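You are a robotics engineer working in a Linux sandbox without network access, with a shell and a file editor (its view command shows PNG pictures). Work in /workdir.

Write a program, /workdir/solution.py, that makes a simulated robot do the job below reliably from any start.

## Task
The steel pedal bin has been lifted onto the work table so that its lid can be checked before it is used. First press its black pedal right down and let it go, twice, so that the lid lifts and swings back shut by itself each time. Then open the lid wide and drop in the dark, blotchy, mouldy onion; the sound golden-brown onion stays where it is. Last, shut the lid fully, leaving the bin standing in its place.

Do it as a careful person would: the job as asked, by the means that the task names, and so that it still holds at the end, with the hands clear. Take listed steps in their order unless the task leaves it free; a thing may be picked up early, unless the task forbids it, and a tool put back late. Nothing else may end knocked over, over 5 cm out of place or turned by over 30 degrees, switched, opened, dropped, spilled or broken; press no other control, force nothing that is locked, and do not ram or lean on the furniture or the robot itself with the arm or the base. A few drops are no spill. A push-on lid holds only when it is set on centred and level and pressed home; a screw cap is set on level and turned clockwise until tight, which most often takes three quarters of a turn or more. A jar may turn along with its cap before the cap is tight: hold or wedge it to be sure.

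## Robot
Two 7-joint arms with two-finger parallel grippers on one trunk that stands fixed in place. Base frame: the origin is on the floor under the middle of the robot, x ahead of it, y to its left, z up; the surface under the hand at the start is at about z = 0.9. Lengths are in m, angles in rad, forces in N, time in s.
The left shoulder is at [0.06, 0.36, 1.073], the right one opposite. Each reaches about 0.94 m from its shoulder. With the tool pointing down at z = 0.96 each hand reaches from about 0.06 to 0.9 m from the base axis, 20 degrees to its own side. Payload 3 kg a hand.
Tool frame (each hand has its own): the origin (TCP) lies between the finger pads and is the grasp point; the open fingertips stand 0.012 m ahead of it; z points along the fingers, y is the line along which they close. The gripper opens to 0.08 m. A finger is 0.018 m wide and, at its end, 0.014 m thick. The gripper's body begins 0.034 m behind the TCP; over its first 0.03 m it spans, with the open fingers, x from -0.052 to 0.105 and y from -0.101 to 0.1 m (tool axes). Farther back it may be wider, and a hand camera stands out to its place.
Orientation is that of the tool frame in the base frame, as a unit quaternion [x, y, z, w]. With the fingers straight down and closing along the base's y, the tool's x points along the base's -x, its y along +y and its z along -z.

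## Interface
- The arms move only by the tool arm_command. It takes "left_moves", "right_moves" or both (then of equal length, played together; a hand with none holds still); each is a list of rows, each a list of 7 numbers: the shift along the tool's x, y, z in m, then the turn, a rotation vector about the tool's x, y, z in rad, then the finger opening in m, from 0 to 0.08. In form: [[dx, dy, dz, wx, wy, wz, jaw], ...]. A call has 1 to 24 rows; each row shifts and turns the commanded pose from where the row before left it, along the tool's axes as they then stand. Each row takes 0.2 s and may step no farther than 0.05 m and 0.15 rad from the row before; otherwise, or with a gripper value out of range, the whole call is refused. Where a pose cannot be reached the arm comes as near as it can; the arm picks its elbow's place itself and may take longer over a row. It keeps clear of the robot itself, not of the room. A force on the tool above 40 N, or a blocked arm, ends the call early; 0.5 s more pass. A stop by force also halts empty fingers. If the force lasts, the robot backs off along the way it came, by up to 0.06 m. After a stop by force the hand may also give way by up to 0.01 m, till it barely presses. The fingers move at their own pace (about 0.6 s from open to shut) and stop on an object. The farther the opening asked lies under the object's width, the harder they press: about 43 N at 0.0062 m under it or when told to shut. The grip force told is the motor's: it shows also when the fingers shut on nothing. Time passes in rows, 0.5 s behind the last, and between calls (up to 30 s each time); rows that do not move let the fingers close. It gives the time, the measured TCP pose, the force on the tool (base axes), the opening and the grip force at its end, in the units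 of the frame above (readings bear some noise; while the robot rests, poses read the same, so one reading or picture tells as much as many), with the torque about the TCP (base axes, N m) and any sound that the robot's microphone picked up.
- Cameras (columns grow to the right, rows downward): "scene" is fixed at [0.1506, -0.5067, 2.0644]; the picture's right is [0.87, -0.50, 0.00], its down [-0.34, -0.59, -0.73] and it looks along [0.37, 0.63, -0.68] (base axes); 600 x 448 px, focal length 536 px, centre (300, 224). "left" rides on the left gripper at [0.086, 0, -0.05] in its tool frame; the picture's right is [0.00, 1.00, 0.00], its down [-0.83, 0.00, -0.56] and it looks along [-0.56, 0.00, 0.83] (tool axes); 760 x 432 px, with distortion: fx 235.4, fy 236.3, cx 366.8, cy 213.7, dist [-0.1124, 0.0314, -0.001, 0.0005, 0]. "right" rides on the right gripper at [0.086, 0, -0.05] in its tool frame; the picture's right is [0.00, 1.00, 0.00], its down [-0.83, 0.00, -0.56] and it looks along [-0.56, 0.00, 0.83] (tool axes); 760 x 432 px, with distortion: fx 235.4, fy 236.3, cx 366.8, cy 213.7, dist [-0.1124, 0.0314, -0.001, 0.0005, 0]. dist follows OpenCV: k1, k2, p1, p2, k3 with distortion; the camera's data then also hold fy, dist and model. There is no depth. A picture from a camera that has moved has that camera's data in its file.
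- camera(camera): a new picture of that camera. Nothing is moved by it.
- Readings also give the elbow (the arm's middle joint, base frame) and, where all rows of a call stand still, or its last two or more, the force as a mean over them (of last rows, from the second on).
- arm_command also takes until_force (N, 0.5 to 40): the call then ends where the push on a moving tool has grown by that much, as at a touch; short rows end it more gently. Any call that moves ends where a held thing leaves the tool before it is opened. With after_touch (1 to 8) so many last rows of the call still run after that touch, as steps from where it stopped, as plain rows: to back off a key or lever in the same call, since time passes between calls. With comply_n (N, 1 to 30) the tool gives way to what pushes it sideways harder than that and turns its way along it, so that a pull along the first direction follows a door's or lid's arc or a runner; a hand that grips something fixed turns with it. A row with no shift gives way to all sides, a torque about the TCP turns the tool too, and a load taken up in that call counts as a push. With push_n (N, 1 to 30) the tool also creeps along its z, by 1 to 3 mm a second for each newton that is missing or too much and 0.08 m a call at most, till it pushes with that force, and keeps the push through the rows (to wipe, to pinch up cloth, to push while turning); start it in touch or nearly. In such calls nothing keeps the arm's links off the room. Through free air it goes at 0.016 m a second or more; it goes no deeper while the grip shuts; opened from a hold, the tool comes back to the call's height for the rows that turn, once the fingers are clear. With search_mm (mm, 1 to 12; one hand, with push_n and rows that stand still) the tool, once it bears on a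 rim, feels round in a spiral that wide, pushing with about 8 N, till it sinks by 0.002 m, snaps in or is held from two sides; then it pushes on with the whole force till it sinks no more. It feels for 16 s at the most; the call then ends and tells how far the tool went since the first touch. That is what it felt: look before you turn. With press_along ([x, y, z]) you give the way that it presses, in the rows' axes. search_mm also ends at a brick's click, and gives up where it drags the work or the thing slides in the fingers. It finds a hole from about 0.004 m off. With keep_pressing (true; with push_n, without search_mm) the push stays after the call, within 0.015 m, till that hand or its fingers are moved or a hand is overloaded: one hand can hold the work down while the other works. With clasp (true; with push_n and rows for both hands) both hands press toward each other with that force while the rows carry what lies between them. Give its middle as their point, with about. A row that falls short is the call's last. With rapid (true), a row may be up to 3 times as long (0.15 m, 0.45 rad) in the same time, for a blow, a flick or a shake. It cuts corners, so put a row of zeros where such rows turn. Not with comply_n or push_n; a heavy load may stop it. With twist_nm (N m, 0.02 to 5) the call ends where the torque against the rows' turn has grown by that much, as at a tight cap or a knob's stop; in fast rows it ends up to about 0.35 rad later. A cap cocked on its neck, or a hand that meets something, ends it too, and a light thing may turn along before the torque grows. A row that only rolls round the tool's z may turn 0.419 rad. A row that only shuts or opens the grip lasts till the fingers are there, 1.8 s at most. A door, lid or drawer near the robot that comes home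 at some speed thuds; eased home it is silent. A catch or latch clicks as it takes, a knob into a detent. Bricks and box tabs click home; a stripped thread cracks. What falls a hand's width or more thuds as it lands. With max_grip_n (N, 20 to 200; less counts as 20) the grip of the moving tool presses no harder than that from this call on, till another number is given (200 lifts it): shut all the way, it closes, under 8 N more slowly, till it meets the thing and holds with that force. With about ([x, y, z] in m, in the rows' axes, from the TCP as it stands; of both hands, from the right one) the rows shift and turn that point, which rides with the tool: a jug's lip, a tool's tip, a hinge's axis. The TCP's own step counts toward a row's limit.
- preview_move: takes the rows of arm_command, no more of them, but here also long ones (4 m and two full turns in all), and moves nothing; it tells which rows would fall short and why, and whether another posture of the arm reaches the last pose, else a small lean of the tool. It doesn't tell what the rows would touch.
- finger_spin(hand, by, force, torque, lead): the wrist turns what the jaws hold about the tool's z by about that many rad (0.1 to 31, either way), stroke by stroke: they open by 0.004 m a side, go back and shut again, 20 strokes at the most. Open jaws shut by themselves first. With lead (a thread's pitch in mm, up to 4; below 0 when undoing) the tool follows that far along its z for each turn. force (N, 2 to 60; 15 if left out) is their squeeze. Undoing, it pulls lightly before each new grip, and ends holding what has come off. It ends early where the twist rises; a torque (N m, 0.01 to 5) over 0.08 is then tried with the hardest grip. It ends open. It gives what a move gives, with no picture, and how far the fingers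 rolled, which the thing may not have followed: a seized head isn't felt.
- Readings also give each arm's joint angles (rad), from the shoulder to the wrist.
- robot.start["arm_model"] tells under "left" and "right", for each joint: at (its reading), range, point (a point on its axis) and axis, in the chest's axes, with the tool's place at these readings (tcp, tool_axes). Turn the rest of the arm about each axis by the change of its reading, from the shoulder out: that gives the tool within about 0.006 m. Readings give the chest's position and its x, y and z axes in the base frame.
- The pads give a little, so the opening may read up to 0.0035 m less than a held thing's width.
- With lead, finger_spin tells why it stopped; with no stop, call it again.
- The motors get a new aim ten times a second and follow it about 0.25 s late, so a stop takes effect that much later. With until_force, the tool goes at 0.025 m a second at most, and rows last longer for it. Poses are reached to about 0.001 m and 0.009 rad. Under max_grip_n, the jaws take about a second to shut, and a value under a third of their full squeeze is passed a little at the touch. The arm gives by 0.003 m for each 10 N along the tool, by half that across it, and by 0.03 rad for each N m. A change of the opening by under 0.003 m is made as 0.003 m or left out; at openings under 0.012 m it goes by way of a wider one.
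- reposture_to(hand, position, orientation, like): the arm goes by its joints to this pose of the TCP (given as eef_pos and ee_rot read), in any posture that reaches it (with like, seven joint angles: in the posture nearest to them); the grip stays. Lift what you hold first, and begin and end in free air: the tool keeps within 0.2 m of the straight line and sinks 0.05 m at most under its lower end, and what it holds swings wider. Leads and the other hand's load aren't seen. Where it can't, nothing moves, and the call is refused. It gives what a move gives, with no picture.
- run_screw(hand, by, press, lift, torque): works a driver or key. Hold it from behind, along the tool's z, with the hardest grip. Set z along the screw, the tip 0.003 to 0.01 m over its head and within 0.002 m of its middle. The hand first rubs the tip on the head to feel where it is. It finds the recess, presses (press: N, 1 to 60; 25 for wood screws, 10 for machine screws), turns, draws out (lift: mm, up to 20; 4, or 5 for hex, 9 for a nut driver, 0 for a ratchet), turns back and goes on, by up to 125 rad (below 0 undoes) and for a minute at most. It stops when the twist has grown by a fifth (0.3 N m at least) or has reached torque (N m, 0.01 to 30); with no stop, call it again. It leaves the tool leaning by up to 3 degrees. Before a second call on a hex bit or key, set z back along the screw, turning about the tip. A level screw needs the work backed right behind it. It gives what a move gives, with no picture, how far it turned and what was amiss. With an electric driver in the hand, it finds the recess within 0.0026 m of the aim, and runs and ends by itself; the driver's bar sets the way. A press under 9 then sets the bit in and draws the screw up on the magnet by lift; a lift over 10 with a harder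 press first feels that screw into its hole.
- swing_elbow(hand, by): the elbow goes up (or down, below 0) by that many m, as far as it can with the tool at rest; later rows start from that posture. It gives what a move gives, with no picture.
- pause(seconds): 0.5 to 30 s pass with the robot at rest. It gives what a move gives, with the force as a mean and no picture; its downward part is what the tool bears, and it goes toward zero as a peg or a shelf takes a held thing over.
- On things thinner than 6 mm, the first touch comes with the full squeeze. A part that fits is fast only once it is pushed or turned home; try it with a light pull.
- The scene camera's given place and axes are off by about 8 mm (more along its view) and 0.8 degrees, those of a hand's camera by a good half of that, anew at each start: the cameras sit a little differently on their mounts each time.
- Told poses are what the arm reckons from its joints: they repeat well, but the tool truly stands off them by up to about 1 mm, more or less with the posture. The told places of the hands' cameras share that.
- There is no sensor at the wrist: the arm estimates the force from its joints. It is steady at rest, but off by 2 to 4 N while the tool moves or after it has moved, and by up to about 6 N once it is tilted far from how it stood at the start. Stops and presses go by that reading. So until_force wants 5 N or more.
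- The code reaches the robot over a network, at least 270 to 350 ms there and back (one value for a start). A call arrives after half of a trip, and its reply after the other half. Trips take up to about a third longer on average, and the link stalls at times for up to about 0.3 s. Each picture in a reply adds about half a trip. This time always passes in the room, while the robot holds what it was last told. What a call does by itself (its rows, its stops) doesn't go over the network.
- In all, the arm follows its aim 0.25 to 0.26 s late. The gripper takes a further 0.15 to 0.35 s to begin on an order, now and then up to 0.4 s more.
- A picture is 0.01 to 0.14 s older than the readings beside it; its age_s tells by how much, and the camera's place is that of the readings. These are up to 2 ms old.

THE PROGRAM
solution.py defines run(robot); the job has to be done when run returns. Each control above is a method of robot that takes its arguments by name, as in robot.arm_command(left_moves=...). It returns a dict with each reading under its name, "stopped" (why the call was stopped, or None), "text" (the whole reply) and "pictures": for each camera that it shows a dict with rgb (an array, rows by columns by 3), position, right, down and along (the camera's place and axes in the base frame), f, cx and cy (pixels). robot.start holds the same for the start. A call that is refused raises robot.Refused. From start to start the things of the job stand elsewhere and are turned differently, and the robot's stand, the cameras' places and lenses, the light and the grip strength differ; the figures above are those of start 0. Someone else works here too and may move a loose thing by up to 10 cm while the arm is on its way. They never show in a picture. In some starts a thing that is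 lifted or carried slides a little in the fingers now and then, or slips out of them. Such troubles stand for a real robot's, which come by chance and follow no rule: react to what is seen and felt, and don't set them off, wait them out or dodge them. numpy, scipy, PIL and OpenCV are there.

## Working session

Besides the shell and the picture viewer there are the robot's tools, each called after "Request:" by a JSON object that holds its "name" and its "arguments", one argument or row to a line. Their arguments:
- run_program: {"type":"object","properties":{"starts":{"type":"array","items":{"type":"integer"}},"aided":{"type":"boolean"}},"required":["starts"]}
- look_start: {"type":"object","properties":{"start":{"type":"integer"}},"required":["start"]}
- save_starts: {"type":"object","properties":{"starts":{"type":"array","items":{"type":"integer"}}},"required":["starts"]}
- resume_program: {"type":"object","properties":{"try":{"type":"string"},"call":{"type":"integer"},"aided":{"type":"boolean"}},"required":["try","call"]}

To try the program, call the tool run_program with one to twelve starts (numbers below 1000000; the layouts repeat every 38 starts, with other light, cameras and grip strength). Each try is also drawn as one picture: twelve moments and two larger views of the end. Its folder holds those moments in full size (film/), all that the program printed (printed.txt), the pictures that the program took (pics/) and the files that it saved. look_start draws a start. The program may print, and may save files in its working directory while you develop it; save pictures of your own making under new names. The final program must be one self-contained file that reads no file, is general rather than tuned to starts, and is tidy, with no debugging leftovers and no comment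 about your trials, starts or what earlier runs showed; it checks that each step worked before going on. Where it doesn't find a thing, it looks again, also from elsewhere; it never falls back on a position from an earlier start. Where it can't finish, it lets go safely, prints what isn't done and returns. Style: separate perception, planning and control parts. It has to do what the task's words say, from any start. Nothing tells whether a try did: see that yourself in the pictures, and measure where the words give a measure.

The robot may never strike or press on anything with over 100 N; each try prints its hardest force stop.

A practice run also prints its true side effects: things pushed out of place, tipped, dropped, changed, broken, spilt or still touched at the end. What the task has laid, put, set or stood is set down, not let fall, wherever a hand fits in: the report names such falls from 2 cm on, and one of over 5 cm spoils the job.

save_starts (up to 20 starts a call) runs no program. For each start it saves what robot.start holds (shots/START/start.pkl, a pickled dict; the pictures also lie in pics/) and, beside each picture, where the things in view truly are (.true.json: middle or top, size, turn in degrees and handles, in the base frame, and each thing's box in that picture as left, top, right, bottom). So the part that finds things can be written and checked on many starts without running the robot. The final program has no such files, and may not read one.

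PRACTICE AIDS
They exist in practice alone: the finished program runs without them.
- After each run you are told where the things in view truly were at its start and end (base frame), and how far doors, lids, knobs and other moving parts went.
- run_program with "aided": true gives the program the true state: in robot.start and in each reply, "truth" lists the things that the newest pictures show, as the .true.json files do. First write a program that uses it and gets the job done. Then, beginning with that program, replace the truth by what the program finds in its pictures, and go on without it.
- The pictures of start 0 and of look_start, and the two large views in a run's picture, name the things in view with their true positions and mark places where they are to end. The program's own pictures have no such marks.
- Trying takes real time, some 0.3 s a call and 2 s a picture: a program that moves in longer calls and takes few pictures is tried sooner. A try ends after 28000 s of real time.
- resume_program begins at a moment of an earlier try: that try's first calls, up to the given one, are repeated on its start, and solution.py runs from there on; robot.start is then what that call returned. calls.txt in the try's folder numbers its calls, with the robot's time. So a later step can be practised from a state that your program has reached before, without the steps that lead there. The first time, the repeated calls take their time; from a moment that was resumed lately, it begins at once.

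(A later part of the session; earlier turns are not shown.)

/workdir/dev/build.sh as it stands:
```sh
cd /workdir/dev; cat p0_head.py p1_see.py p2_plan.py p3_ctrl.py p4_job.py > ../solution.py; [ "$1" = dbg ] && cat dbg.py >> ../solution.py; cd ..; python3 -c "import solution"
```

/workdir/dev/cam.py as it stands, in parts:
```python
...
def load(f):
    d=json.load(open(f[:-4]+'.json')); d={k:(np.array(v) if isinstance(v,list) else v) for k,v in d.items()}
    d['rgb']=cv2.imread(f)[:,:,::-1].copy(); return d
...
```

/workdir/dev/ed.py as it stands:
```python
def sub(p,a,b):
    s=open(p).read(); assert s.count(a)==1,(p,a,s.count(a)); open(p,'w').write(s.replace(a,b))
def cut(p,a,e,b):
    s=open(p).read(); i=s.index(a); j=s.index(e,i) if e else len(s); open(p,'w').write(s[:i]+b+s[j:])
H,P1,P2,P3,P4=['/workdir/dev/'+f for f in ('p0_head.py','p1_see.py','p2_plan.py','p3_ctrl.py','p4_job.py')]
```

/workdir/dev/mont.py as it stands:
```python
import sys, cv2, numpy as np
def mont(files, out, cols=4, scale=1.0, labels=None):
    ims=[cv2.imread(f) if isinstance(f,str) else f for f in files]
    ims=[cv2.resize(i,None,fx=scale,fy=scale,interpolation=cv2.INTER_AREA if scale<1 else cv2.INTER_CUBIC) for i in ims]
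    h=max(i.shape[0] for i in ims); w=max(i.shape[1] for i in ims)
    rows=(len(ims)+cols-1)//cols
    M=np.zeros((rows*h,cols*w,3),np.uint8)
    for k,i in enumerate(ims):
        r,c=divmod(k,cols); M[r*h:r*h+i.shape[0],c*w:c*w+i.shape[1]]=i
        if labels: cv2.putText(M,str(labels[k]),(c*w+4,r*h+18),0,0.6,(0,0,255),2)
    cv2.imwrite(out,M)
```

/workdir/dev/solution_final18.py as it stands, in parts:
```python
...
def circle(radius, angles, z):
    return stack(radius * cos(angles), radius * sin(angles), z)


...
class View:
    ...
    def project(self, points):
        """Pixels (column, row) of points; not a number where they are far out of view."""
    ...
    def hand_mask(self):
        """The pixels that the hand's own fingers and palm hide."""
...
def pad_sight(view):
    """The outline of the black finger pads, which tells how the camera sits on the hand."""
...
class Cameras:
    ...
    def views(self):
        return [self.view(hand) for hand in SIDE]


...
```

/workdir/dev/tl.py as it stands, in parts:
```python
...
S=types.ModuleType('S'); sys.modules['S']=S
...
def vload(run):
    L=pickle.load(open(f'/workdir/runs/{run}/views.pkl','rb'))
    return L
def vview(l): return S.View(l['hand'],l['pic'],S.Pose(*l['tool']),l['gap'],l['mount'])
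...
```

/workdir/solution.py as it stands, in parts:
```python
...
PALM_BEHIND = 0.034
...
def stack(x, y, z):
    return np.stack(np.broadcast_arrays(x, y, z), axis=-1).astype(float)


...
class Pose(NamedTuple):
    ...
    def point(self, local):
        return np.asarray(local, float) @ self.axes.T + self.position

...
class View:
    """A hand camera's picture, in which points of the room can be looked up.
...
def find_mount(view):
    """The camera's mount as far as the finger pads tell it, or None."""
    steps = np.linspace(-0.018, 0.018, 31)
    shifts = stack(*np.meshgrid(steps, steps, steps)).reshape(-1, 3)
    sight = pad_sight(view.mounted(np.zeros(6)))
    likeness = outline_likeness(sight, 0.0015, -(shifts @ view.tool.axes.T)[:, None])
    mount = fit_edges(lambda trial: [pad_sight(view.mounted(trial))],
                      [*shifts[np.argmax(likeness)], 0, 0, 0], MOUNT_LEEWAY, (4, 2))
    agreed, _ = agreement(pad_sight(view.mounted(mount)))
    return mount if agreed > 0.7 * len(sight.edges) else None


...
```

Request:
{"name": "run_program", "arguments": {
  "starts": [866337,866530,621209,105237,354791,855657,400347,904552,327030,731756,893015,226909],
  "aided": false
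}}

```text
start 866337: the program ran to its end; ended at 136 s after 68 calls; force stops 0; side effects: none; picture: runs/039_start866337/film.png
truly, at the start (base frame, m): pedal middle [0.45, -0.1, 0.939], turned to -0.0 degrees (shut 0.0, open 6.0); pedal bin lid middle [0.599, -0.1, 1.263], turned to -0.0 degrees (shut 0.0, open 94.0); mouldy onion middle [0.45, 0.15, 0.939], turned -90.0 degrees; pedal bin middle [0.6, -0.1, 1.072], turned -90.0 degrees; kitchen scale tare button middle [0.594, 0.275, 0.919], slid to -0.0 (shut 0.0, open 0.002); large glass mixing bowl middle [0.75, -0.35, 0.952], turned -90.0 degrees; onion middle [0.43, -0.4, 0.939], turned -90.0 degrees; kitchen scale middle [0.68, 0.33, 0.909], turned -90.0 degrees; drinking glass middle [0.764, -0.528, 0.954], turned -90.0 degrees
truly, at the end (base frame, m): pedal middle [0.45, -0.1, 0.939], turned to -0.0 degrees (shut 0.0, open 6.0); pedal bin lid middle [0.599, -0.1, 1.263], turned to -0.0 degrees (shut 0.0, open 94.0); pedal bin middle [0.6, -0.1, 1.072], turned -90.0 degrees
truly, parts that move: pedal turns from 0 (shut) to 6 (open) degrees: -0 at the start, -0 to 6.4 on the way, -0 at the end; pedal bin lid turns from 0 (shut) to 94 (open) degrees: -0 at the start, -0 to 91.4 on the way, -0 at the end; kitchen scale tare button slides from 0 (shut) to 2 (open) mm: -0 at the start, -0 to -0 on the way, -0 at the end
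Done: the pedal was pressed twice, the mouldy onion is in the bin, the lid is shut.

start 866530: the program ran to its end; ended at 133 s after 68 calls; force stops 0; side effects: none; picture: runs/039_start866530/film.png
truly, at the start (base frame, m): pedal middle [0.5, -0.05, 0.939], turned to -0.0 degrees (shut 0.0, open 6.0); pedal bin lid middle [0.649, -0.05, 1.263], turned to -0.0 degrees (shut 0.0, open 94.0); mouldy onion middle [0.5, 0.2, 0.939], turned -90.0 degrees; pedal bin middle [0.65, -0.05, 1.072], turned -90.0 degrees; onion middle [0.48, -0.35, 0.939], turned -90.0 degrees; kitchen scale tare button middle [0.644, 0.325, 0.919], slid to -0.0 (shut 0.0, open 0.002); kitchen scale middle [0.73, 0.38, 0.909], turned -90.0 degrees; large glass mixing bowl middle [0.8, -0.3, 0.952], turned -90.0 degrees
truly, at the end (base frame, m): pedal middle [0.5, -0.05, 0.939], turned to -0.0 degrees (shut 0.0, open 6.0); pedal bin lid middle [0.649, -0.05, 1.263], turned to -0.0 degrees (shut 0.0, open 94.0); pedal bin middle [0.65, -0.05, 1.072], turned -90.0 degrees
truly, parts that move: pedal turns from 0 (shut) to 6 (open) degrees: -0 at the start, -0 to 6.4 on the way, -0 at the end; pedal bin lid turns from 0 (shut) to 94 (open) degrees: -0 at the start, -0 to 91.6 on the way, -0 at the end; kitchen scale tare button slides from 0 (shut) to 2 (open) mm: -0 at the start, -0 to -0 on the way, -0 at the end
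Done: the pedal was pressed twice, the mouldy onion is in the bin, the lid is shut.

start 621209: the program ran to its end; ended at 143 s after 68 calls; force stops 0; side effects: none; picture: runs/039_start621209/film.png
truly, at the start (base frame, m): pedal middle [0.5, -0.05, 0.939], turned to -0.0 degrees (shut 0.0, open 6.0); pedal bin lid middle [0.649, -0.05, 1.263], turned to -0.0 degrees (shut 0.0, open 94.0); mouldy onion middle [0.5, 0.2, 0.939], turned -90.0 degrees; pedal bin middle [0.65, -0.05, 1.072], turned -90.0 degrees; onion middle [0.48, -0.35, 0.939], turned -90.0 degrees; kitchen scale tare button middle [0.644, 0.325, 0.919], slid to -0.0 (shut 0.0, open 0.002); kitchen scale middle [0.73, 0.38, 0.909], turned -90.0 degrees; large glass mixing bowl middle [0.8, -0.3, 0.952], turned -90.0 degrees
truly, at the end (base frame, m): pedal middle [0.5, -0.05, 0.939], turned to -0.0 degrees (shut 0.0, open 6.0); pedal bin lid middle [0.649, -0.05, 1.263], turned to -0.0 degrees (shut 0.0, open 94.0); pedal bin middle [0.65, -0.05, 1.072], turned -90.0 degrees
truly, parts that move: pedal turns from 0 (shut) to 6 (open) degrees: -0 at the start, -0 to 6.4 on the way, -0 at the end; pedal bin lid turns from 0 (shut) to 94 (open) degrees: -0 at the start, -0 to 91.5 on the way, -0 at the end; kitchen scale tare button slides from 0 (shut) to 2 (open) mm: -0 at the start, -0 to -0 on the way, -0 at the end
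Done: the pedal was pressed twice, the mouldy onion is in the bin, the lid is shut.

start 105237: the program ran to its end; ended at 138 s after 68 calls; force stops 0; side effects: none; picture: runs/039_start105237/film.png
truly, at the start (base frame, m): pedal middle [0.45, -0.1, 0.939], turned to -0.0 degrees (shut 0.0, open 6.0); pedal bin lid middle [0.599, -0.1, 1.263], turned to -0.0 degrees (shut 0.0, open 94.0); mouldy onion middle [0.45, 0.15, 0.939], turned -90.0 degrees; pedal bin middle [0.6, -0.1, 1.072], turned -90.0 degrees; kitchen scale tare button middle [0.594, 0.275, 0.919], slid to -0.0 (shut 0.0, open 0.002); large glass mixing bowl middle [0.75, -0.35, 0.952], turned -90.0 degrees; onion middle [0.43, -0.4, 0.939], turned -90.0 degrees; kitchen scale middle [0.68, 0.33, 0.909], turned -90.0 degrees; drinking glass middle [0.764, -0.528, 0.954], turned -90.0 degrees
truly, at the end (base frame, m): pedal middle [0.45, -0.1, 0.939], turned to -0.0 degrees (shut 0.0, open 6.0); pedal bin lid middle [0.599, -0.1, 1.263], turned to -0.0 degrees (shut 0.0, open 94.0); pedal bin middle [0.6, -0.1, 1.072], turned -90.0 degrees
truly, parts that move: pedal turns from 0 (shut) to 6 (open) degrees: -0 at the start, -0 to 6.4 on the way, -0 at the end; pedal bin lid turns from 0 (shut) to 94 (open) degrees: -0 at the start, -0 to 94 on the way, -0 at the end; kitchen scale tare button slides from 0 (shut) to 2 (open) mm: -0 at the start, -0 to -0 on the way, -0 at the end
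Done: the pedal was pressed twice, the mouldy onion is in the bin, the lid is shut.

start 354791: the program ran to its end; ended at 136 s after 68 calls; force stops 0; side effects: none; picture: runs/039_start354791/film.png
truly, at the start (base frame, m): pedal middle [0.5, -0.05, 0.939], turned to -0.0 degrees (shut 0.0, open 6.0); pedal bin lid middle [0.649, -0.05, 1.263], turned to -0.0 degrees (shut 0.0, open 94.0); mouldy onion middle [0.5, 0.2, 0.939], turned -90.0 degrees; pedal bin middle [0.65, -0.05, 1.072], turned -90.0 degrees; onion middle [0.48, -0.35, 0.939], turned -90.0 degrees; kitchen scale tare button middle [0.644, 0.325, 0.919], slid to -0.0 (shut 0.0, open 0.002); kitchen scale middle [0.73, 0.38, 0.909], turned -90.0 degrees; large glass mixing bowl middle [0.8, -0.3, 0.952], turned -90.0 degrees
truly, at the end (base frame, m): pedal middle [0.5, -0.05, 0.939], turned to -0.0 degrees (shut 0.0, open 6.0); pedal bin lid middle [0.649, -0.05, 1.263], turned to -0.0 degrees (shut 0.0, open 94.0); pedal bin middle [0.65, -0.05, 1.072], turned -90.0 degrees
truly, parts that move: pedal turns from 0 (shut) to 6 (open) degrees: -0 at the start, -0 to 6.4 on the way, -0 at the end; pedal bin lid turns from 0 (shut) to 94 (open) degrees: -0 at the start, -0 to 91.5 on the way, -0 at the end; kitchen scale tare button slides from 0 (shut) to 2 (open) mm: -0 at the start, -0 to -0 on the way, -0 at the end
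Done: the pedal was pressed twice, the mouldy onion is in the bin, the lid is shut.

start 855657: the program ran to its end; ended at 141 s after 68 calls; force stops 0; side effects: none; picture: runs/039_start855657/film.png
truly, at the start (base frame, m): pedal middle [0.5, -0.15, 0.939], turned to -0.0 degrees (shut 0.0, open 6.0); pedal bin lid middle [0.649, -0.15, 1.263], turned to -0.0 degrees (shut 0.0, open 94.0); mouldy onion middle [0.5, 0.1, 0.939], turned -90.0 degrees; pedal bin middle [0.65, -0.15, 1.072], turned -90.0 degrees; onion middle [0.48, -0.45, 0.939], turned -90.0 degrees; kitchen scale tare button middle [0.644, 0.225, 0.919], slid to -0.0 (shut 0.0, open 0.002); large glass mixing bowl middle [0.8, -0.4, 0.952], turned -90.0 degrees; kitchen scale middle [0.73, 0.28, 0.909], turned -90.0 degrees
truly, at the end (base frame, m): pedal middle [0.5, -0.15, 0.939], turned to -0.0 degrees (shut 0.0, open 6.0); pedal bin lid middle [0.649, -0.15, 1.263], turned to -0.0 degrees (shut 0.0, open 94.0); pedal bin middle [0.65, -0.15, 1.072], turned -90.0 degrees
truly, parts that move: pedal turns from 0 (shut) to 6 (open) degrees: -0 at the start, -0 to 6.4 on the way, -0 at the end; pedal bin lid turns from 0 (shut) to 94 (open) degrees: -0 at the start, -0 to 91.4 on the way, -0 at the end; kitchen scale tare button slides from 0 (shut) to 2 (open) mm: -0 at the start, -0 to -0 on the way, -0 at the end
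Done: the pedal was pressed twice, the mouldy onion is in the bin, the lid is shut.

start 400347: the program ran to its end; ended at 143 s after 68 calls; force stops 0; side effects: none; picture: runs/039_start400347/film.png
truly, at the start (base frame, m): pedal middle [0.45, 0.0, 0.939], turned to -0.0 degrees (shut 0.0, open 6.0); pedal bin lid middle [0.599, 0.0, 1.263], turned to -0.0 degrees (shut 0.0, open 94.0); mouldy onion middle [0.45, 0.25, 0.939], turned -90.0 degrees; pedal bin middle [0.6, 0.0, 1.072], turned -90.0 degrees; kitchen scale tare button middle [0.594, 0.375, 0.919], slid to -0.0 (shut 0.0, open 0.002); onion middle [0.43, -0.3, 0.939], turned -90.0 degrees; large glass mixing bowl middle [0.75, -0.25, 0.952], turned -90.0 degrees; kitchen scale middle [0.68, 0.43, 0.909], turned -90.0 degrees; drinking glass middle [0.764, -0.428, 0.954], turned -90.0 degrees; tablespoon middle [0.69, 0.26, 0.909], turned -2.0 degrees
truly, at the end (base frame, m): pedal middle [0.45, 0.0, 0.939], turned to -0.0 degrees (shut 0.0, open 6.0); pedal bin lid middle [0.599, 0.0, 1.263], turned to -0.0 degrees (shut 0.0, open 94.0); pedal bin middle [0.6, 0.0, 1.072], turned -90.0 degrees
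truly, parts that move: pedal turns from 0 (shut) to 6 (open) degrees: -0 at the start, -0 to 6.4 on the way, -0 at the end; pedal bin lid turns from 0 (shut) to 94 (open) degrees: -0 at the start, -0 to 94 on the way, -0 at the end; kitchen scale tare button slides from 0 (shut) to 2 (open) mm: -0 at the start, -0 to -0 on the way, -0 at the end
Done: the pedal was pressed twice, the mouldy onion is in the bin, the lid is shut.

start 904552: the program ran to its end; ended at 134 s after 68 calls; force stops 0; side effects: none; picture: runs/039_start904552/film.png
truly, at the start (base frame, m): pedal middle [0.45, 0.05, 0.939], turned to -0.0 degrees (shut 0.0, open 6.0); pedal bin lid middle [0.599, 0.05, 1.263], turned to -0.0 degrees (shut 0.0, open 94.0); mouldy onion middle [0.45, 0.3, 0.939], turned -90.0 degrees; pedal bin middle [0.6, 0.05, 1.072], turned -90.0 degrees; kitchen scale tare button middle [0.594, 0.425, 0.919], slid to -0.0 (shut 0.0, open 0.002); drinking glass middle [0.764, -0.378, 0.954], turned -90.0 degrees; onion middle [0.43, -0.25, 0.939], turned -90.0 degrees; kitchen scale middle [0.68, 0.48, 0.909], turned -90.0 degrees; tablespoon middle [0.69, 0.31, 0.909], turned -2.0 degrees; large glass mixing bowl middle [0.75, -0.2, 0.952], turned -90.0 degrees
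truly, at the end (base frame, m): pedal middle [0.45, 0.05, 0.939], turned to -0.0 degrees (shut 0.0, open 6.0); pedal bin lid middle [0.599, 0.05, 1.263], turned to -0.0 degrees (shut 0.0, open 94.0); pedal bin middle [0.6, 0.05, 1.072], turned -90.0 degrees
truly, parts that move: pedal turns from 0 (shut) to 6 (open) degrees: -0 at the start, -0 to 6.4 on the way, -0 at the end; pedal bin lid turns from 0 (shut) to 94 (open) degrees: -0 at the start, -0 to 91.5 on the way, -0 at the end; kitchen scale tare button slides from 0 (shut) to 2 (open) mm: -0 at the start, -0 to -0 on the way, -0 at the end
Done: the pedal was pressed twice, the mouldy onion is in the bin, the lid is shut.

start 327030: the program ran to its end; ended at 141 s after 68 calls; force stops 0; side effects: none; picture: runs/039_start327030/film.png
truly, at the start (base frame, m): pedal middle [0.5, -0.05, 0.939], turned to -0.0 degrees (shut 0.0, open 6.0); pedal bin lid middle [0.649, -0.05, 1.263], turned to -0.0 degrees (shut 0.0, open 94.0); mouldy onion middle [0.5, 0.2, 0.939], turned -90.0 degrees; pedal bin middle [0.65, -0.05, 1.072], turned -90.0 degrees; onion middle [0.48, -0.35, 0.939], turned -90.0 degrees; kitchen scale tare button middle [0.644, 0.325, 0.919], slid to -0.0 (shut 0.0, open 0.002); kitchen scale middle [0.73, 0.38, 0.909], turned -90.0 degrees; large glass mixing bowl middle [0.8, -0.3, 0.952], turned -90.0 degrees
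truly, at the end (base frame, m): pedal middle [0.5, -0.05, 0.939], turned to -0.0 degrees (shut 0.0, open 6.0); pedal bin lid middle [0.649, -0.05, 1.263], turned to -0.0 degrees (shut 0.0, open 94.0); pedal bin middle [0.65, -0.05, 1.072], turned -90.0 degrees
truly, parts that move: pedal turns from 0 (shut) to 6 (open) degrees: -0 at the start, -0 to 6.4 on the way, -0 at the end; pedal bin lid turns from 0 (shut) to 94 (open) degrees: -0 at the start, -0 to 94 on the way, -0 at the end; kitchen scale tare button slides from 0 (shut) to 2 (open) mm: -0 at the start, -0 to -0 on the way, -0 at the end
Done: the pedal was pressed twice, the mouldy onion is in the bin, the lid is shut.

start 731756: the program ran to its end; ended at 137 s after 68 calls; force stops 0; side effects: none; picture: runs/039_start731756/film.png
truly, at the start (base frame, m): pedal middle [0.45, 0.0, 0.939], turned to -0.0 degrees (shut 0.0, open 6.0); pedal bin lid middle [0.599, 0.0, 1.263], turned to -0.0 degrees (shut 0.0, open 94.0); mouldy onion middle [0.45, 0.25, 0.939], turned -90.0 degrees; pedal bin middle [0.6, 0.0, 1.072], turned -90.0 degrees; kitchen scale tare button middle [0.594, 0.375, 0.919], slid to -0.0 (shut 0.0, open 0.002); onion middle [0.43, -0.3, 0.939], turned -90.0 degrees; large glass mixing bowl middle [0.75, -0.25, 0.952], turned -90.0 degrees; kitchen scale middle [0.68, 0.43, 0.909], turned -90.0 degrees; drinking glass middle [0.764, -0.428, 0.954], turned -90.0 degrees; tablespoon middle [0.69, 0.26, 0.909], turned -2.0 degrees
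truly, at the end (base frame, m): pedal middle [0.45, 0.0, 0.939], turned to -0.0 degrees (shut 0.0, open 6.0); pedal bin lid middle [0.599, 0.0, 1.263], turned to -0.0 degrees (shut 0.0, open 94.0); pedal bin middle [0.6, 0.0, 1.072], turned -90.0 degrees
truly, parts that move: pedal turns from 0 (shut) to 6 (open) degrees: -0 at the start, -0 to 6.4 on the way, -0 at the end; pedal bin lid turns from 0 (shut) to 94 (open) degrees: -0 at the start, -0 to 94 on the way, -0 at the end; kitchen scale tare button slides from 0 (shut) to 2 (open) mm: -0 at the start, -0 to -0 on the way, -0 at the end
Done: the pedal was pressed twice, the mouldy onion is in the bin, the lid is shut.

start 893015: the program ran to its end; ended at 134 s after 68 calls; force stops 0; side effects: none; picture: runs/039_start893015/film.png
truly, at the start (base frame, m): pedal middle [0.45, -0.1, 0.939], turned to -0.0 degrees (shut 0.0, open 6.0); pedal bin lid middle [0.599, -0.1, 1.263], turned to -0.0 degrees (shut 0.0, open 94.0); mouldy onion middle [0.45, 0.15, 0.939], turned -90.0 degrees; pedal bin middle [0.6, -0.1, 1.072], turned -90.0 degrees; kitchen scale tare button middle [0.594, 0.275, 0.919], slid to -0.0 (shut 0.0, open 0.002); large glass mixing bowl middle [0.75, -0.35, 0.952], turned -90.0 degrees; onion middle [0.43, -0.4, 0.939], turned -90.0 degrees; kitchen scale middle [0.68, 0.33, 0.909], turned -90.0 degrees; drinking glass middle [0.764, -0.528, 0.954], turned -90.0 degrees
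truly, at the end (base frame, m): pedal middle [0.45, -0.1, 0.939], turned to -0.0 degrees (shut 0.0, open 6.0); pedal bin lid middle [0.599, -0.1, 1.263], turned to -0.0 degrees (shut 0.0, open 94.0); pedal bin middle [0.6, -0.1, 1.072], turned -90.0 degrees
truly, parts that move: pedal turns from 0 (shut) to 6 (open) degrees: -0 at the start, -0 to 6.4 on the way, -0 at the end; pedal bin lid turns from 0 (shut) to 94 (open) degrees: -0 at the start, -0 to 91.4 on the way, -0 at the end; kitchen scale tare button slides from 0 (shut) to 2 (open) mm: -0 at the start, -0 to -0 on the way, -0 at the end
Done: the pedal was pressed twice, the mouldy onion is in the bin, the lid is shut.

start 226909: the program ran to its end; ended at 139 s after 68 calls; force stops 0; side effects: none; picture: runs/039_start226909/film.png
truly, at the start (base frame, m): pedal middle [0.5, -0.15, 0.939], turned to -0.0 degrees (shut 0.0, open 6.0); pedal bin lid middle [0.649, -0.15, 1.263], turned to -0.0 degrees (shut 0.0, open 94.0); mouldy onion middle [0.5, 0.1, 0.939], turned -90.0 degrees; pedal bin middle [0.65, -0.15, 1.072], turned -90.0 degrees; onion middle [0.48, -0.45, 0.939], turned -90.0 degrees; kitchen scale tare button middle [0.644, 0.225, 0.919], slid to -0.0 (shut 0.0, open 0.002); large glass mixing bowl middle [0.8, -0.4, 0.952], turned -90.0 degrees; kitchen scale middle [0.73, 0.28, 0.909], turned -90.0 degrees
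truly, at the end (base frame, m): pedal middle [0.5, -0.15, 0.939], turned to -0.0 degrees (shut 0.0, open 6.0); pedal bin lid middle [0.649, -0.15, 1.263], turned to -0.0 degrees (shut 0.0, open 94.0); pedal bin middle [0.65, -0.15, 1.072], turned -90.0 degrees
truly, parts that move: pedal turns from 0 (shut) to 6 (open) degrees: -0 at the start, -0 to 6.4 on the way, -0 at the end; pedal bin lid turns from 0 (shut) to 94 (open) degrees: -0 at the start, -0 to 94 on the way, -0 at the end; kitchen scale tare button slides from 0 (shut) to 2 (open) mm: -0 at the start, -0 to -0 on the way, -0 at the end
solution.py:198: RuntimeWarning: invalid value encountered in cast
  pixels = self.project(self.tool.point(corners)).astype(np.int32)
Done: the pedal was pressed twice, the mouldy onion is in the bin, the lid is shut.
```

```bash
cd /workdir && cat dev/tl.py | head -40; sh dev/build.sh dbg
```

```text
import pickle,glob,sys,numpy as np,cv2
sys.path.insert(0,'/workdir/dev')
from mont import mont
np.set_printoptions(precision=4,suppress=True,linewidth=200)
import types
S=types.ModuleType('S'); sys.modules['S']=S
exec(''.join(open('/workdir/dev/'+f).read() for f in ['p0_head.py','p1_see.py','p2_plan.py']),S.__dict__)
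def mkview(l,shift=np.zeros(6)):
    r=l['reading']; h=l['cam']
    tool=S.Pose(np.array(r[h+'_eef_pos']),S.Rotation.from_quat(r[h+'_ee_rot']).as_matrix())
    return S.View(h,l["pic"],tool,r[h+'_finger_gap'],shift)
def logs():
    for f in sorted(glob.glob('/workdir/runs/*/log.pkl')):
        L=pickle.load(open(f,'rb'))
        if isinstance(L,list) and L and 'tag' in L[0] and L[0].get('truth'): yield f.split('/')[-2],L
def shots():
    for k in range(20):
        s=pickle.load(open(f'/workdir/shots/{k}/start.pkl','rb'))
        for h in('left','right'): yield k,dict(cam=h,pic=s['pictures'][h],reading=s,tag='start')
def T(l,n): return [x for x in l['truth'] if x['name']==n][0]
def truebin(l):
    c=T(l,'pedal bin'); return S.Bin(c['centre'][0],c['centre'][1],0.9,c['yaw']+90)
def draw(view,edges,z=3,box=None,im=None):
    im=cv2.resize((255*(view.rgb[:,:,::-1]/255)**0.7).astype(np.uint8),None,fx=z,fy=z,interpolation=cv2.INTER_CUBIC) if im is None else im
    P=view.project(edges[:,0] if edges.ndim==3 else edges)
    for p in P:
        if np.isfinite(p).all(): cv2.circle(im,(int((p[0]+.5)*z),int((p[1]+.5)*z)),1,(0,0,255),-1)
    return im if box is None else im[box[1]*z:box[3]*z,box[0]*z:box[2]*z]
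def vload(run):
    L=pickle.load(open(f'/workdir/runs/{run}/views.pkl','rb'))
    return L
def vview(l): return S.View(l['hand'],l['pic'],S.Pose(*l['tool']),l['gap'],l['mount'])
def crop(v,p,size=120,rad=0.09):
    c=v.project(np.array(p)); 
    if not np.isfinite(c).all(): return np.zeros((size,size,3),np.uint8)
    r=rad/np.linalg.norm(p-v.camera.position)*v.focal[0]; s=size/2/r
    M=np.array([[s,0,size/2-s*c[0]],[0,s,size/2-s*c[1]]])
    return cv2.warpAffine((255*(v.rgb[:,:,::-1]/255)**0.8).astype(np.uint8),M,(size,size),flags=cv2.INTER_CUBIC)
def stats(view,middle):
    def colours(scales):
```

Request:
{"name": "run_program", "arguments": {
  "starts": [226909],
  "aided": true
}}

```text
start 226909: the program ran to its end; ended at 139 s after 68 calls; force stops 0; side effects: none; picture: runs/040_start226909/film.png
truly, at the start (base frame, m): pedal middle [0.5, -0.15, 0.939], turned to -0.0 degrees (shut 0.0, open 6.0); pedal bin lid middle [0.649, -0.15, 1.263], turned to -0.0 degrees (shut 0.0, open 94.0); mouldy onion middle [0.5, 0.1, 0.939], turned -90.0 degrees; pedal bin middle [0.65, -0.15, 1.072], turned -90.0 degrees; onion middle [0.48, -0.45, 0.939], turned -90.0 degrees; kitchen scale tare button middle [0.644, 0.225, 0.919], slid to -0.0 (shut 0.0, open 0.002); large glass mixing bowl middle [0.8, -0.4, 0.952], turned -90.0 degrees; kitchen scale middle [0.73, 0.28, 0.909], turned -90.0 degrees
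truly, at the end (base frame, m): pedal middle [0.5, -0.15, 0.939], turned to -0.0 degrees (shut 0.0, open 6.0); pedal bin lid middle [0.649, -0.15, 1.263], turned to -0.0 degrees (shut 0.0, open 94.0); pedal bin middle [0.65, -0.15, 1.072], turned -90.0 degrees
truly, parts that move: pedal turns from 0 (shut) to 6 (open) degrees: -0 at the start, -0 to 6.4 on the way, -0 at the end; pedal bin lid turns from 0 (shut) to 94 (open) degrees: -0 at the start, -0 to 94 on the way, -0 at the end; kitchen scale tare button slides from 0 (shut) to 2 (open) mm: -0 at the start, -0 to -0 on the way, -0 at the end
solution.py:198: RuntimeWarning: invalid value encountered in cast
  pixels = self.project(self.tool.point(corners)).astype(np.int32)
Done: the pedal was pressed twice, the mouldy onion is in the bin, the lid is shut.
```

```bash
cd /workdir && grep -E "find_bin|find_onion|raised|bin_stands|lid_is" runs/040_start226909/dbg.txt; cd dev && python3 -W ignore - <<'EOF'
from tl import *
L=vload('040_start226909')
for l in L: print(l['tag'],l['hand'],l['gap'],l['mount'])
ims=[]
for l in L[:2]:
    v=vview(l); im=(v.rgb[:,:,::-1]).astype(np.uint8).copy(); m=v.hand_mask()
    im[m]=(0.5*im[m]+[0,0,110]).astype(np.uint8)
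    P=v.project(S.pad_sight(v).edges[:,0])
    for p in P: cv2.circle(im,(int(round(p[0])),int(round(p[1]))),1,(0,255,0),-1)
    ims.append(im)
cv2.imwrite('mask.png',np.vstack(ims))
import glob
M=[]
for f in glob.glob('/workdir/runs/*/views.pkl'):
    try: LL=pickle.load(open(f,'rb'))
    except Exception: continue
    for h in('left','right'):
        x=[l['mount'] for l in LL if isinstance(l,dict) and l.get('hand')==h and len(l['mount'])==6]
        if x: M.append(x[-1])
M=np.array(M); print(len(M),M.std(0),np.abs(M).max(0))
EOF
```

```text
    find_bin [ 0.6498 -0.1499  0.8996 -0.0607]
    find_bin [ 0.6488 -0.1497  0.8998  0.0671]
    bin_stands_at True
    lid_is_shut True
    lid_is_shut True
    find_bin [ 0.649  -0.15    0.8998  0.0239]
    bin_stands_at True
    raised_lid_angle 94.0
    find_bin [ 0.6495 -0.1503  0.8998 -0.1175]
    find_onion [0.4991 0.1003 0.9298]
    find_onion [0.4984 0.1001 0.9298]
    find_onion [0.4985 0.1004 0.9297]
    find_onion [0.4982 0.1003 0.9297]
    bin_stands_at True
    find_bin [ 0.6502 -0.151   0.8998 -0.083 ]
    find_onion None
    find_bin [ 0.6491 -0.1501  0.8998  0.037 ]
    raised_lid_angle 94.0
    bin_stands_at True
    lid_is_shut True
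    lid_is_shut True
survey left 0.0799 [0.0055 0.0058 0.0059 0.0014 0.0056 0.0086]
survey right 0.0799 [-0.0064 -0.0054  0.0145  0.0006  0.0005  0.0012]
face_bin left 0.0799 [0.0056 0.0058 0.006  0.0004 0.0061 0.0097]
face_bin right 0.0799 [-0.0065 -0.0054  0.0144  0.0015  0.001   0.0026]
check_bin left 0.0799 [0.0064 0.0062 0.0052 0.0034 0.0054 0.0085]
work_pedal left 0.0799 [0.0064 0.0062 0.0052 0.0034 0.0054 0.0085]
work_pedal left 0.0799 [0.0064 0.0062 0.0052 0.0034 0.0054 0.0085]
work_pedal left 0.0799 [0.0064 0.0062 0.0052 0.0034 0.0054 0.0085]
work_pedal left 0.0799 [0.0064 0.0062 0.0052 0.0034 0.0054 0.0085]
face_bin left 0.0799 [0.0064 0.0062 0.0052 0.0034 0.0054 0.0085]
face_bin right 0.0796 [-0.0057 -0.0048  0.0142  0.0016  0.0005  0.0043]
check_bin left 0.0799 [0.0067 0.006  0.0053 0.0025 0.0052 0.0088]
open_lid left 0.0799 [0.0067 0.006  0.0053 0.0025 0.0052 0.0088]
search_onion left 0.0799 [0.0067 0.006  0.0053 0.0025 0.0052 0.0088]
search_onion right 0.0796 [-0.0065 -0.0051  0.014   0.0031  0.0004  0.004 ]
bin_onion right 0.0796 [-0.0063 -0.0053  0.0141  0.0016 -0.0002  0.0035]
approach_onion left 0.0799 [0.0058 0.0062 0.006  0.0003 0.005  0.0099]
approach_onion left 0.0799 [0.0058 0.0062 0.006  0.0003 0.005  0.0099]
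approach_onion left 0.0799 [0.0058 0.0062 0.006  0.0003 0.005  0.0099]
check_bin right 0.0796 [-0.0063 -0.0053  0.0141  0.0016 -0.0002  0.0035]
search_onion left 0.0799 [0.0058 0.0062 0.006  0.0003 0.005  0.0099]
search_onion right 0.0796 [-0.0063 -0.0053  0.0141  0.0016 -0.0002  0.0035]
face_bin left 0.0799 [ 0.0057  0.0065  0.0057 -0.0001  0.0045  0.0093]
face_bin right 0.0796 [-0.0061 -0.0051  0.0143  0.0007 -0.0021  0.0015]
check_bin left 0.0799 [0.0068 0.0059 0.0052 0.0019 0.0053 0.0101]
shut_lid left 0.0799 [0.0068 0.0059 0.0052 0.0019 0.0053 0.0101]
shut_lid right 0.0796 [-0.0066 -0.0051  0.0146  0.0025 -0.0002  0.0045]
126 [0.0042 0.0031 0.0055 0.0053 0.0045 0.0044] [0.0147 0.0098 0.0163 0.0147 0.0123 0.0108]
```

View /workdir/dev/mask.png

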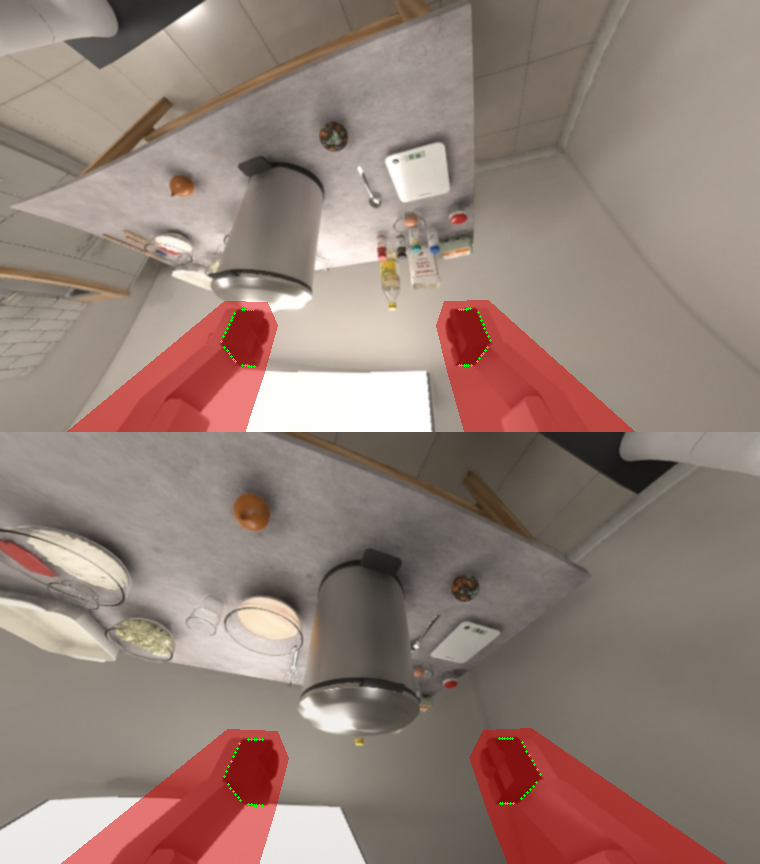

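```bash
cd /workdir/dev && python3 - <<'EOF'
from ed import *
sub(P1,'''            pixels = self.project(self.tool.point(corners)).astype(np.int32)
            cv2.fillConvexPoly(mask, cv2.convexHull(pixels), 1)
        mask[int(self.project(self.tool.point([0.025, 0, -PALM_BEHIND]))[1]):] = 1
        return mask > 0
''','''            pixels = self.project(self.tool.point(corners))
            pixels = pixels[~np.isnan(pixels[:, 0])].astype(np.int32)
            cv2.fillConvexPoly(mask, cv2.convexHull(pixels), 1)
        _, palm_row = self.project(self.tool.point([0.025, 0, -PALM_BEHIND]))
        mask[np.arange(len(mask)) > palm_row - 1] = 1
        return mask > 0
''')
sub(P1,'''    steps = np.linspace(-0.018, 0.018, 31)
    shifts = stack(*np.meshgrid(steps, steps, steps)).reshape(-1, 3)
''','''    across, along = np.linspace(-0.018, 0.018, 31), np.linspace(-0.024, 0.024, 41)
    shifts = stack(*np.meshgrid(across, across, along)).reshape(-1, 3)
''')
EOF
cd /workdir && sh dev/build.sh && cd dev && python3 - <<'EOF'
import warnings,sys,glob,pickle,numpy as np,cv2
sys.path.insert(0,'/workdir')
import solution as A, solution_v28 as B
np.set_printoptions(precision=4,suppress=True)
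warnings.simplefilter('ignore')
def mk(M,l,m): return M.View(l['hand'],l['pic'],M.Pose(*l['tool']),l['gap'],m)
n=0; worst=0; dm=0; fails=0
for f in sorted(glob.glob('/workdir/runs/*/views.pkl')):
    try: L=pickle.load(open(f,'rb'))
    except Exception: continue
    L=[l for l in L if isinstance(l,dict) and 'mount' in l and len(l['mount'])==6]
    for l in L[:2]:
        if l['gap']<0.07: continue
        a,b=A.find_mount(mk(A,l,np.zeros(6))),B.find_mount(mk(B,l,np.zeros(6)))
        n+=1
        if a is None or b is None: fails+=1; print('none',f,a,b); continue
        worst=max(worst,np.abs(a-b).max())
    for l in L:
        d=(mk(A,l,l['mount']).hand_mask()!=mk(B,l,l['mount']).hand_mask()).sum()
        if d: print('mask differs',f.split('/')[-2],l['tag'],l['hand'],d)
print(n,'mounts; failures',fails,'largest change',worst)
warnings.simplefilter('error')
l=pickle.load(open('/workdir/runs/040_start226909/views.pkl','rb'))[1]
import itertools
for m in itertools.product((-0.02,0.02),(-0.02,0.02),(-0.028,0.028)):
    print(m,mk(A,l,np.array([*m,0,0,0])).hand_mask().mean().round(3),end='; ')
EOF
```

```text
mask differs 040_start226909 face_bin right 654
mask differs 040_start226909 bin_onion right 681
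mask differs 040_start226909 shut_lid right 681
126 mounts; failures 0 largest change 2.354914351628684e-10
(-0.02, -0.02, -0.028) 0.449; (-0.02, -0.02, 0.028) 0.104; (-0.02, 0.02, -0.028) 0.45; (-0.02, 0.02, 0.028) 0.1; (0.02, -0.02, -0.028) 0.268; (0.02, -0.02, 0.028) 0.032; (0.02, 0.02, -0.028) 0.267; (0.02, 0.02, 0.028) 0.032; Exception ignored in: <_io.FileIO name='/workdir/runs/040_start226909/views.pkl' mode='rb' closefd=True>
Traceback (most recent call last):
  File "<stdin>", line 23, in <module>
ResourceWarning: unclosed file <_io.BufferedReader name='/workdir/runs/040_start226909/views.pkl'>
```

```bash
cd /workdir && sh dev/build.sh && cp solution.py dev/solution_v29.py && awk 'length>100' solution.py | wc -l && diff dev/solution_v28.py solution.py | grep -c '^[<>]' && tail -2 solution.py
```

```text
0
10
def run(robot):
    Job(robot).run()
```

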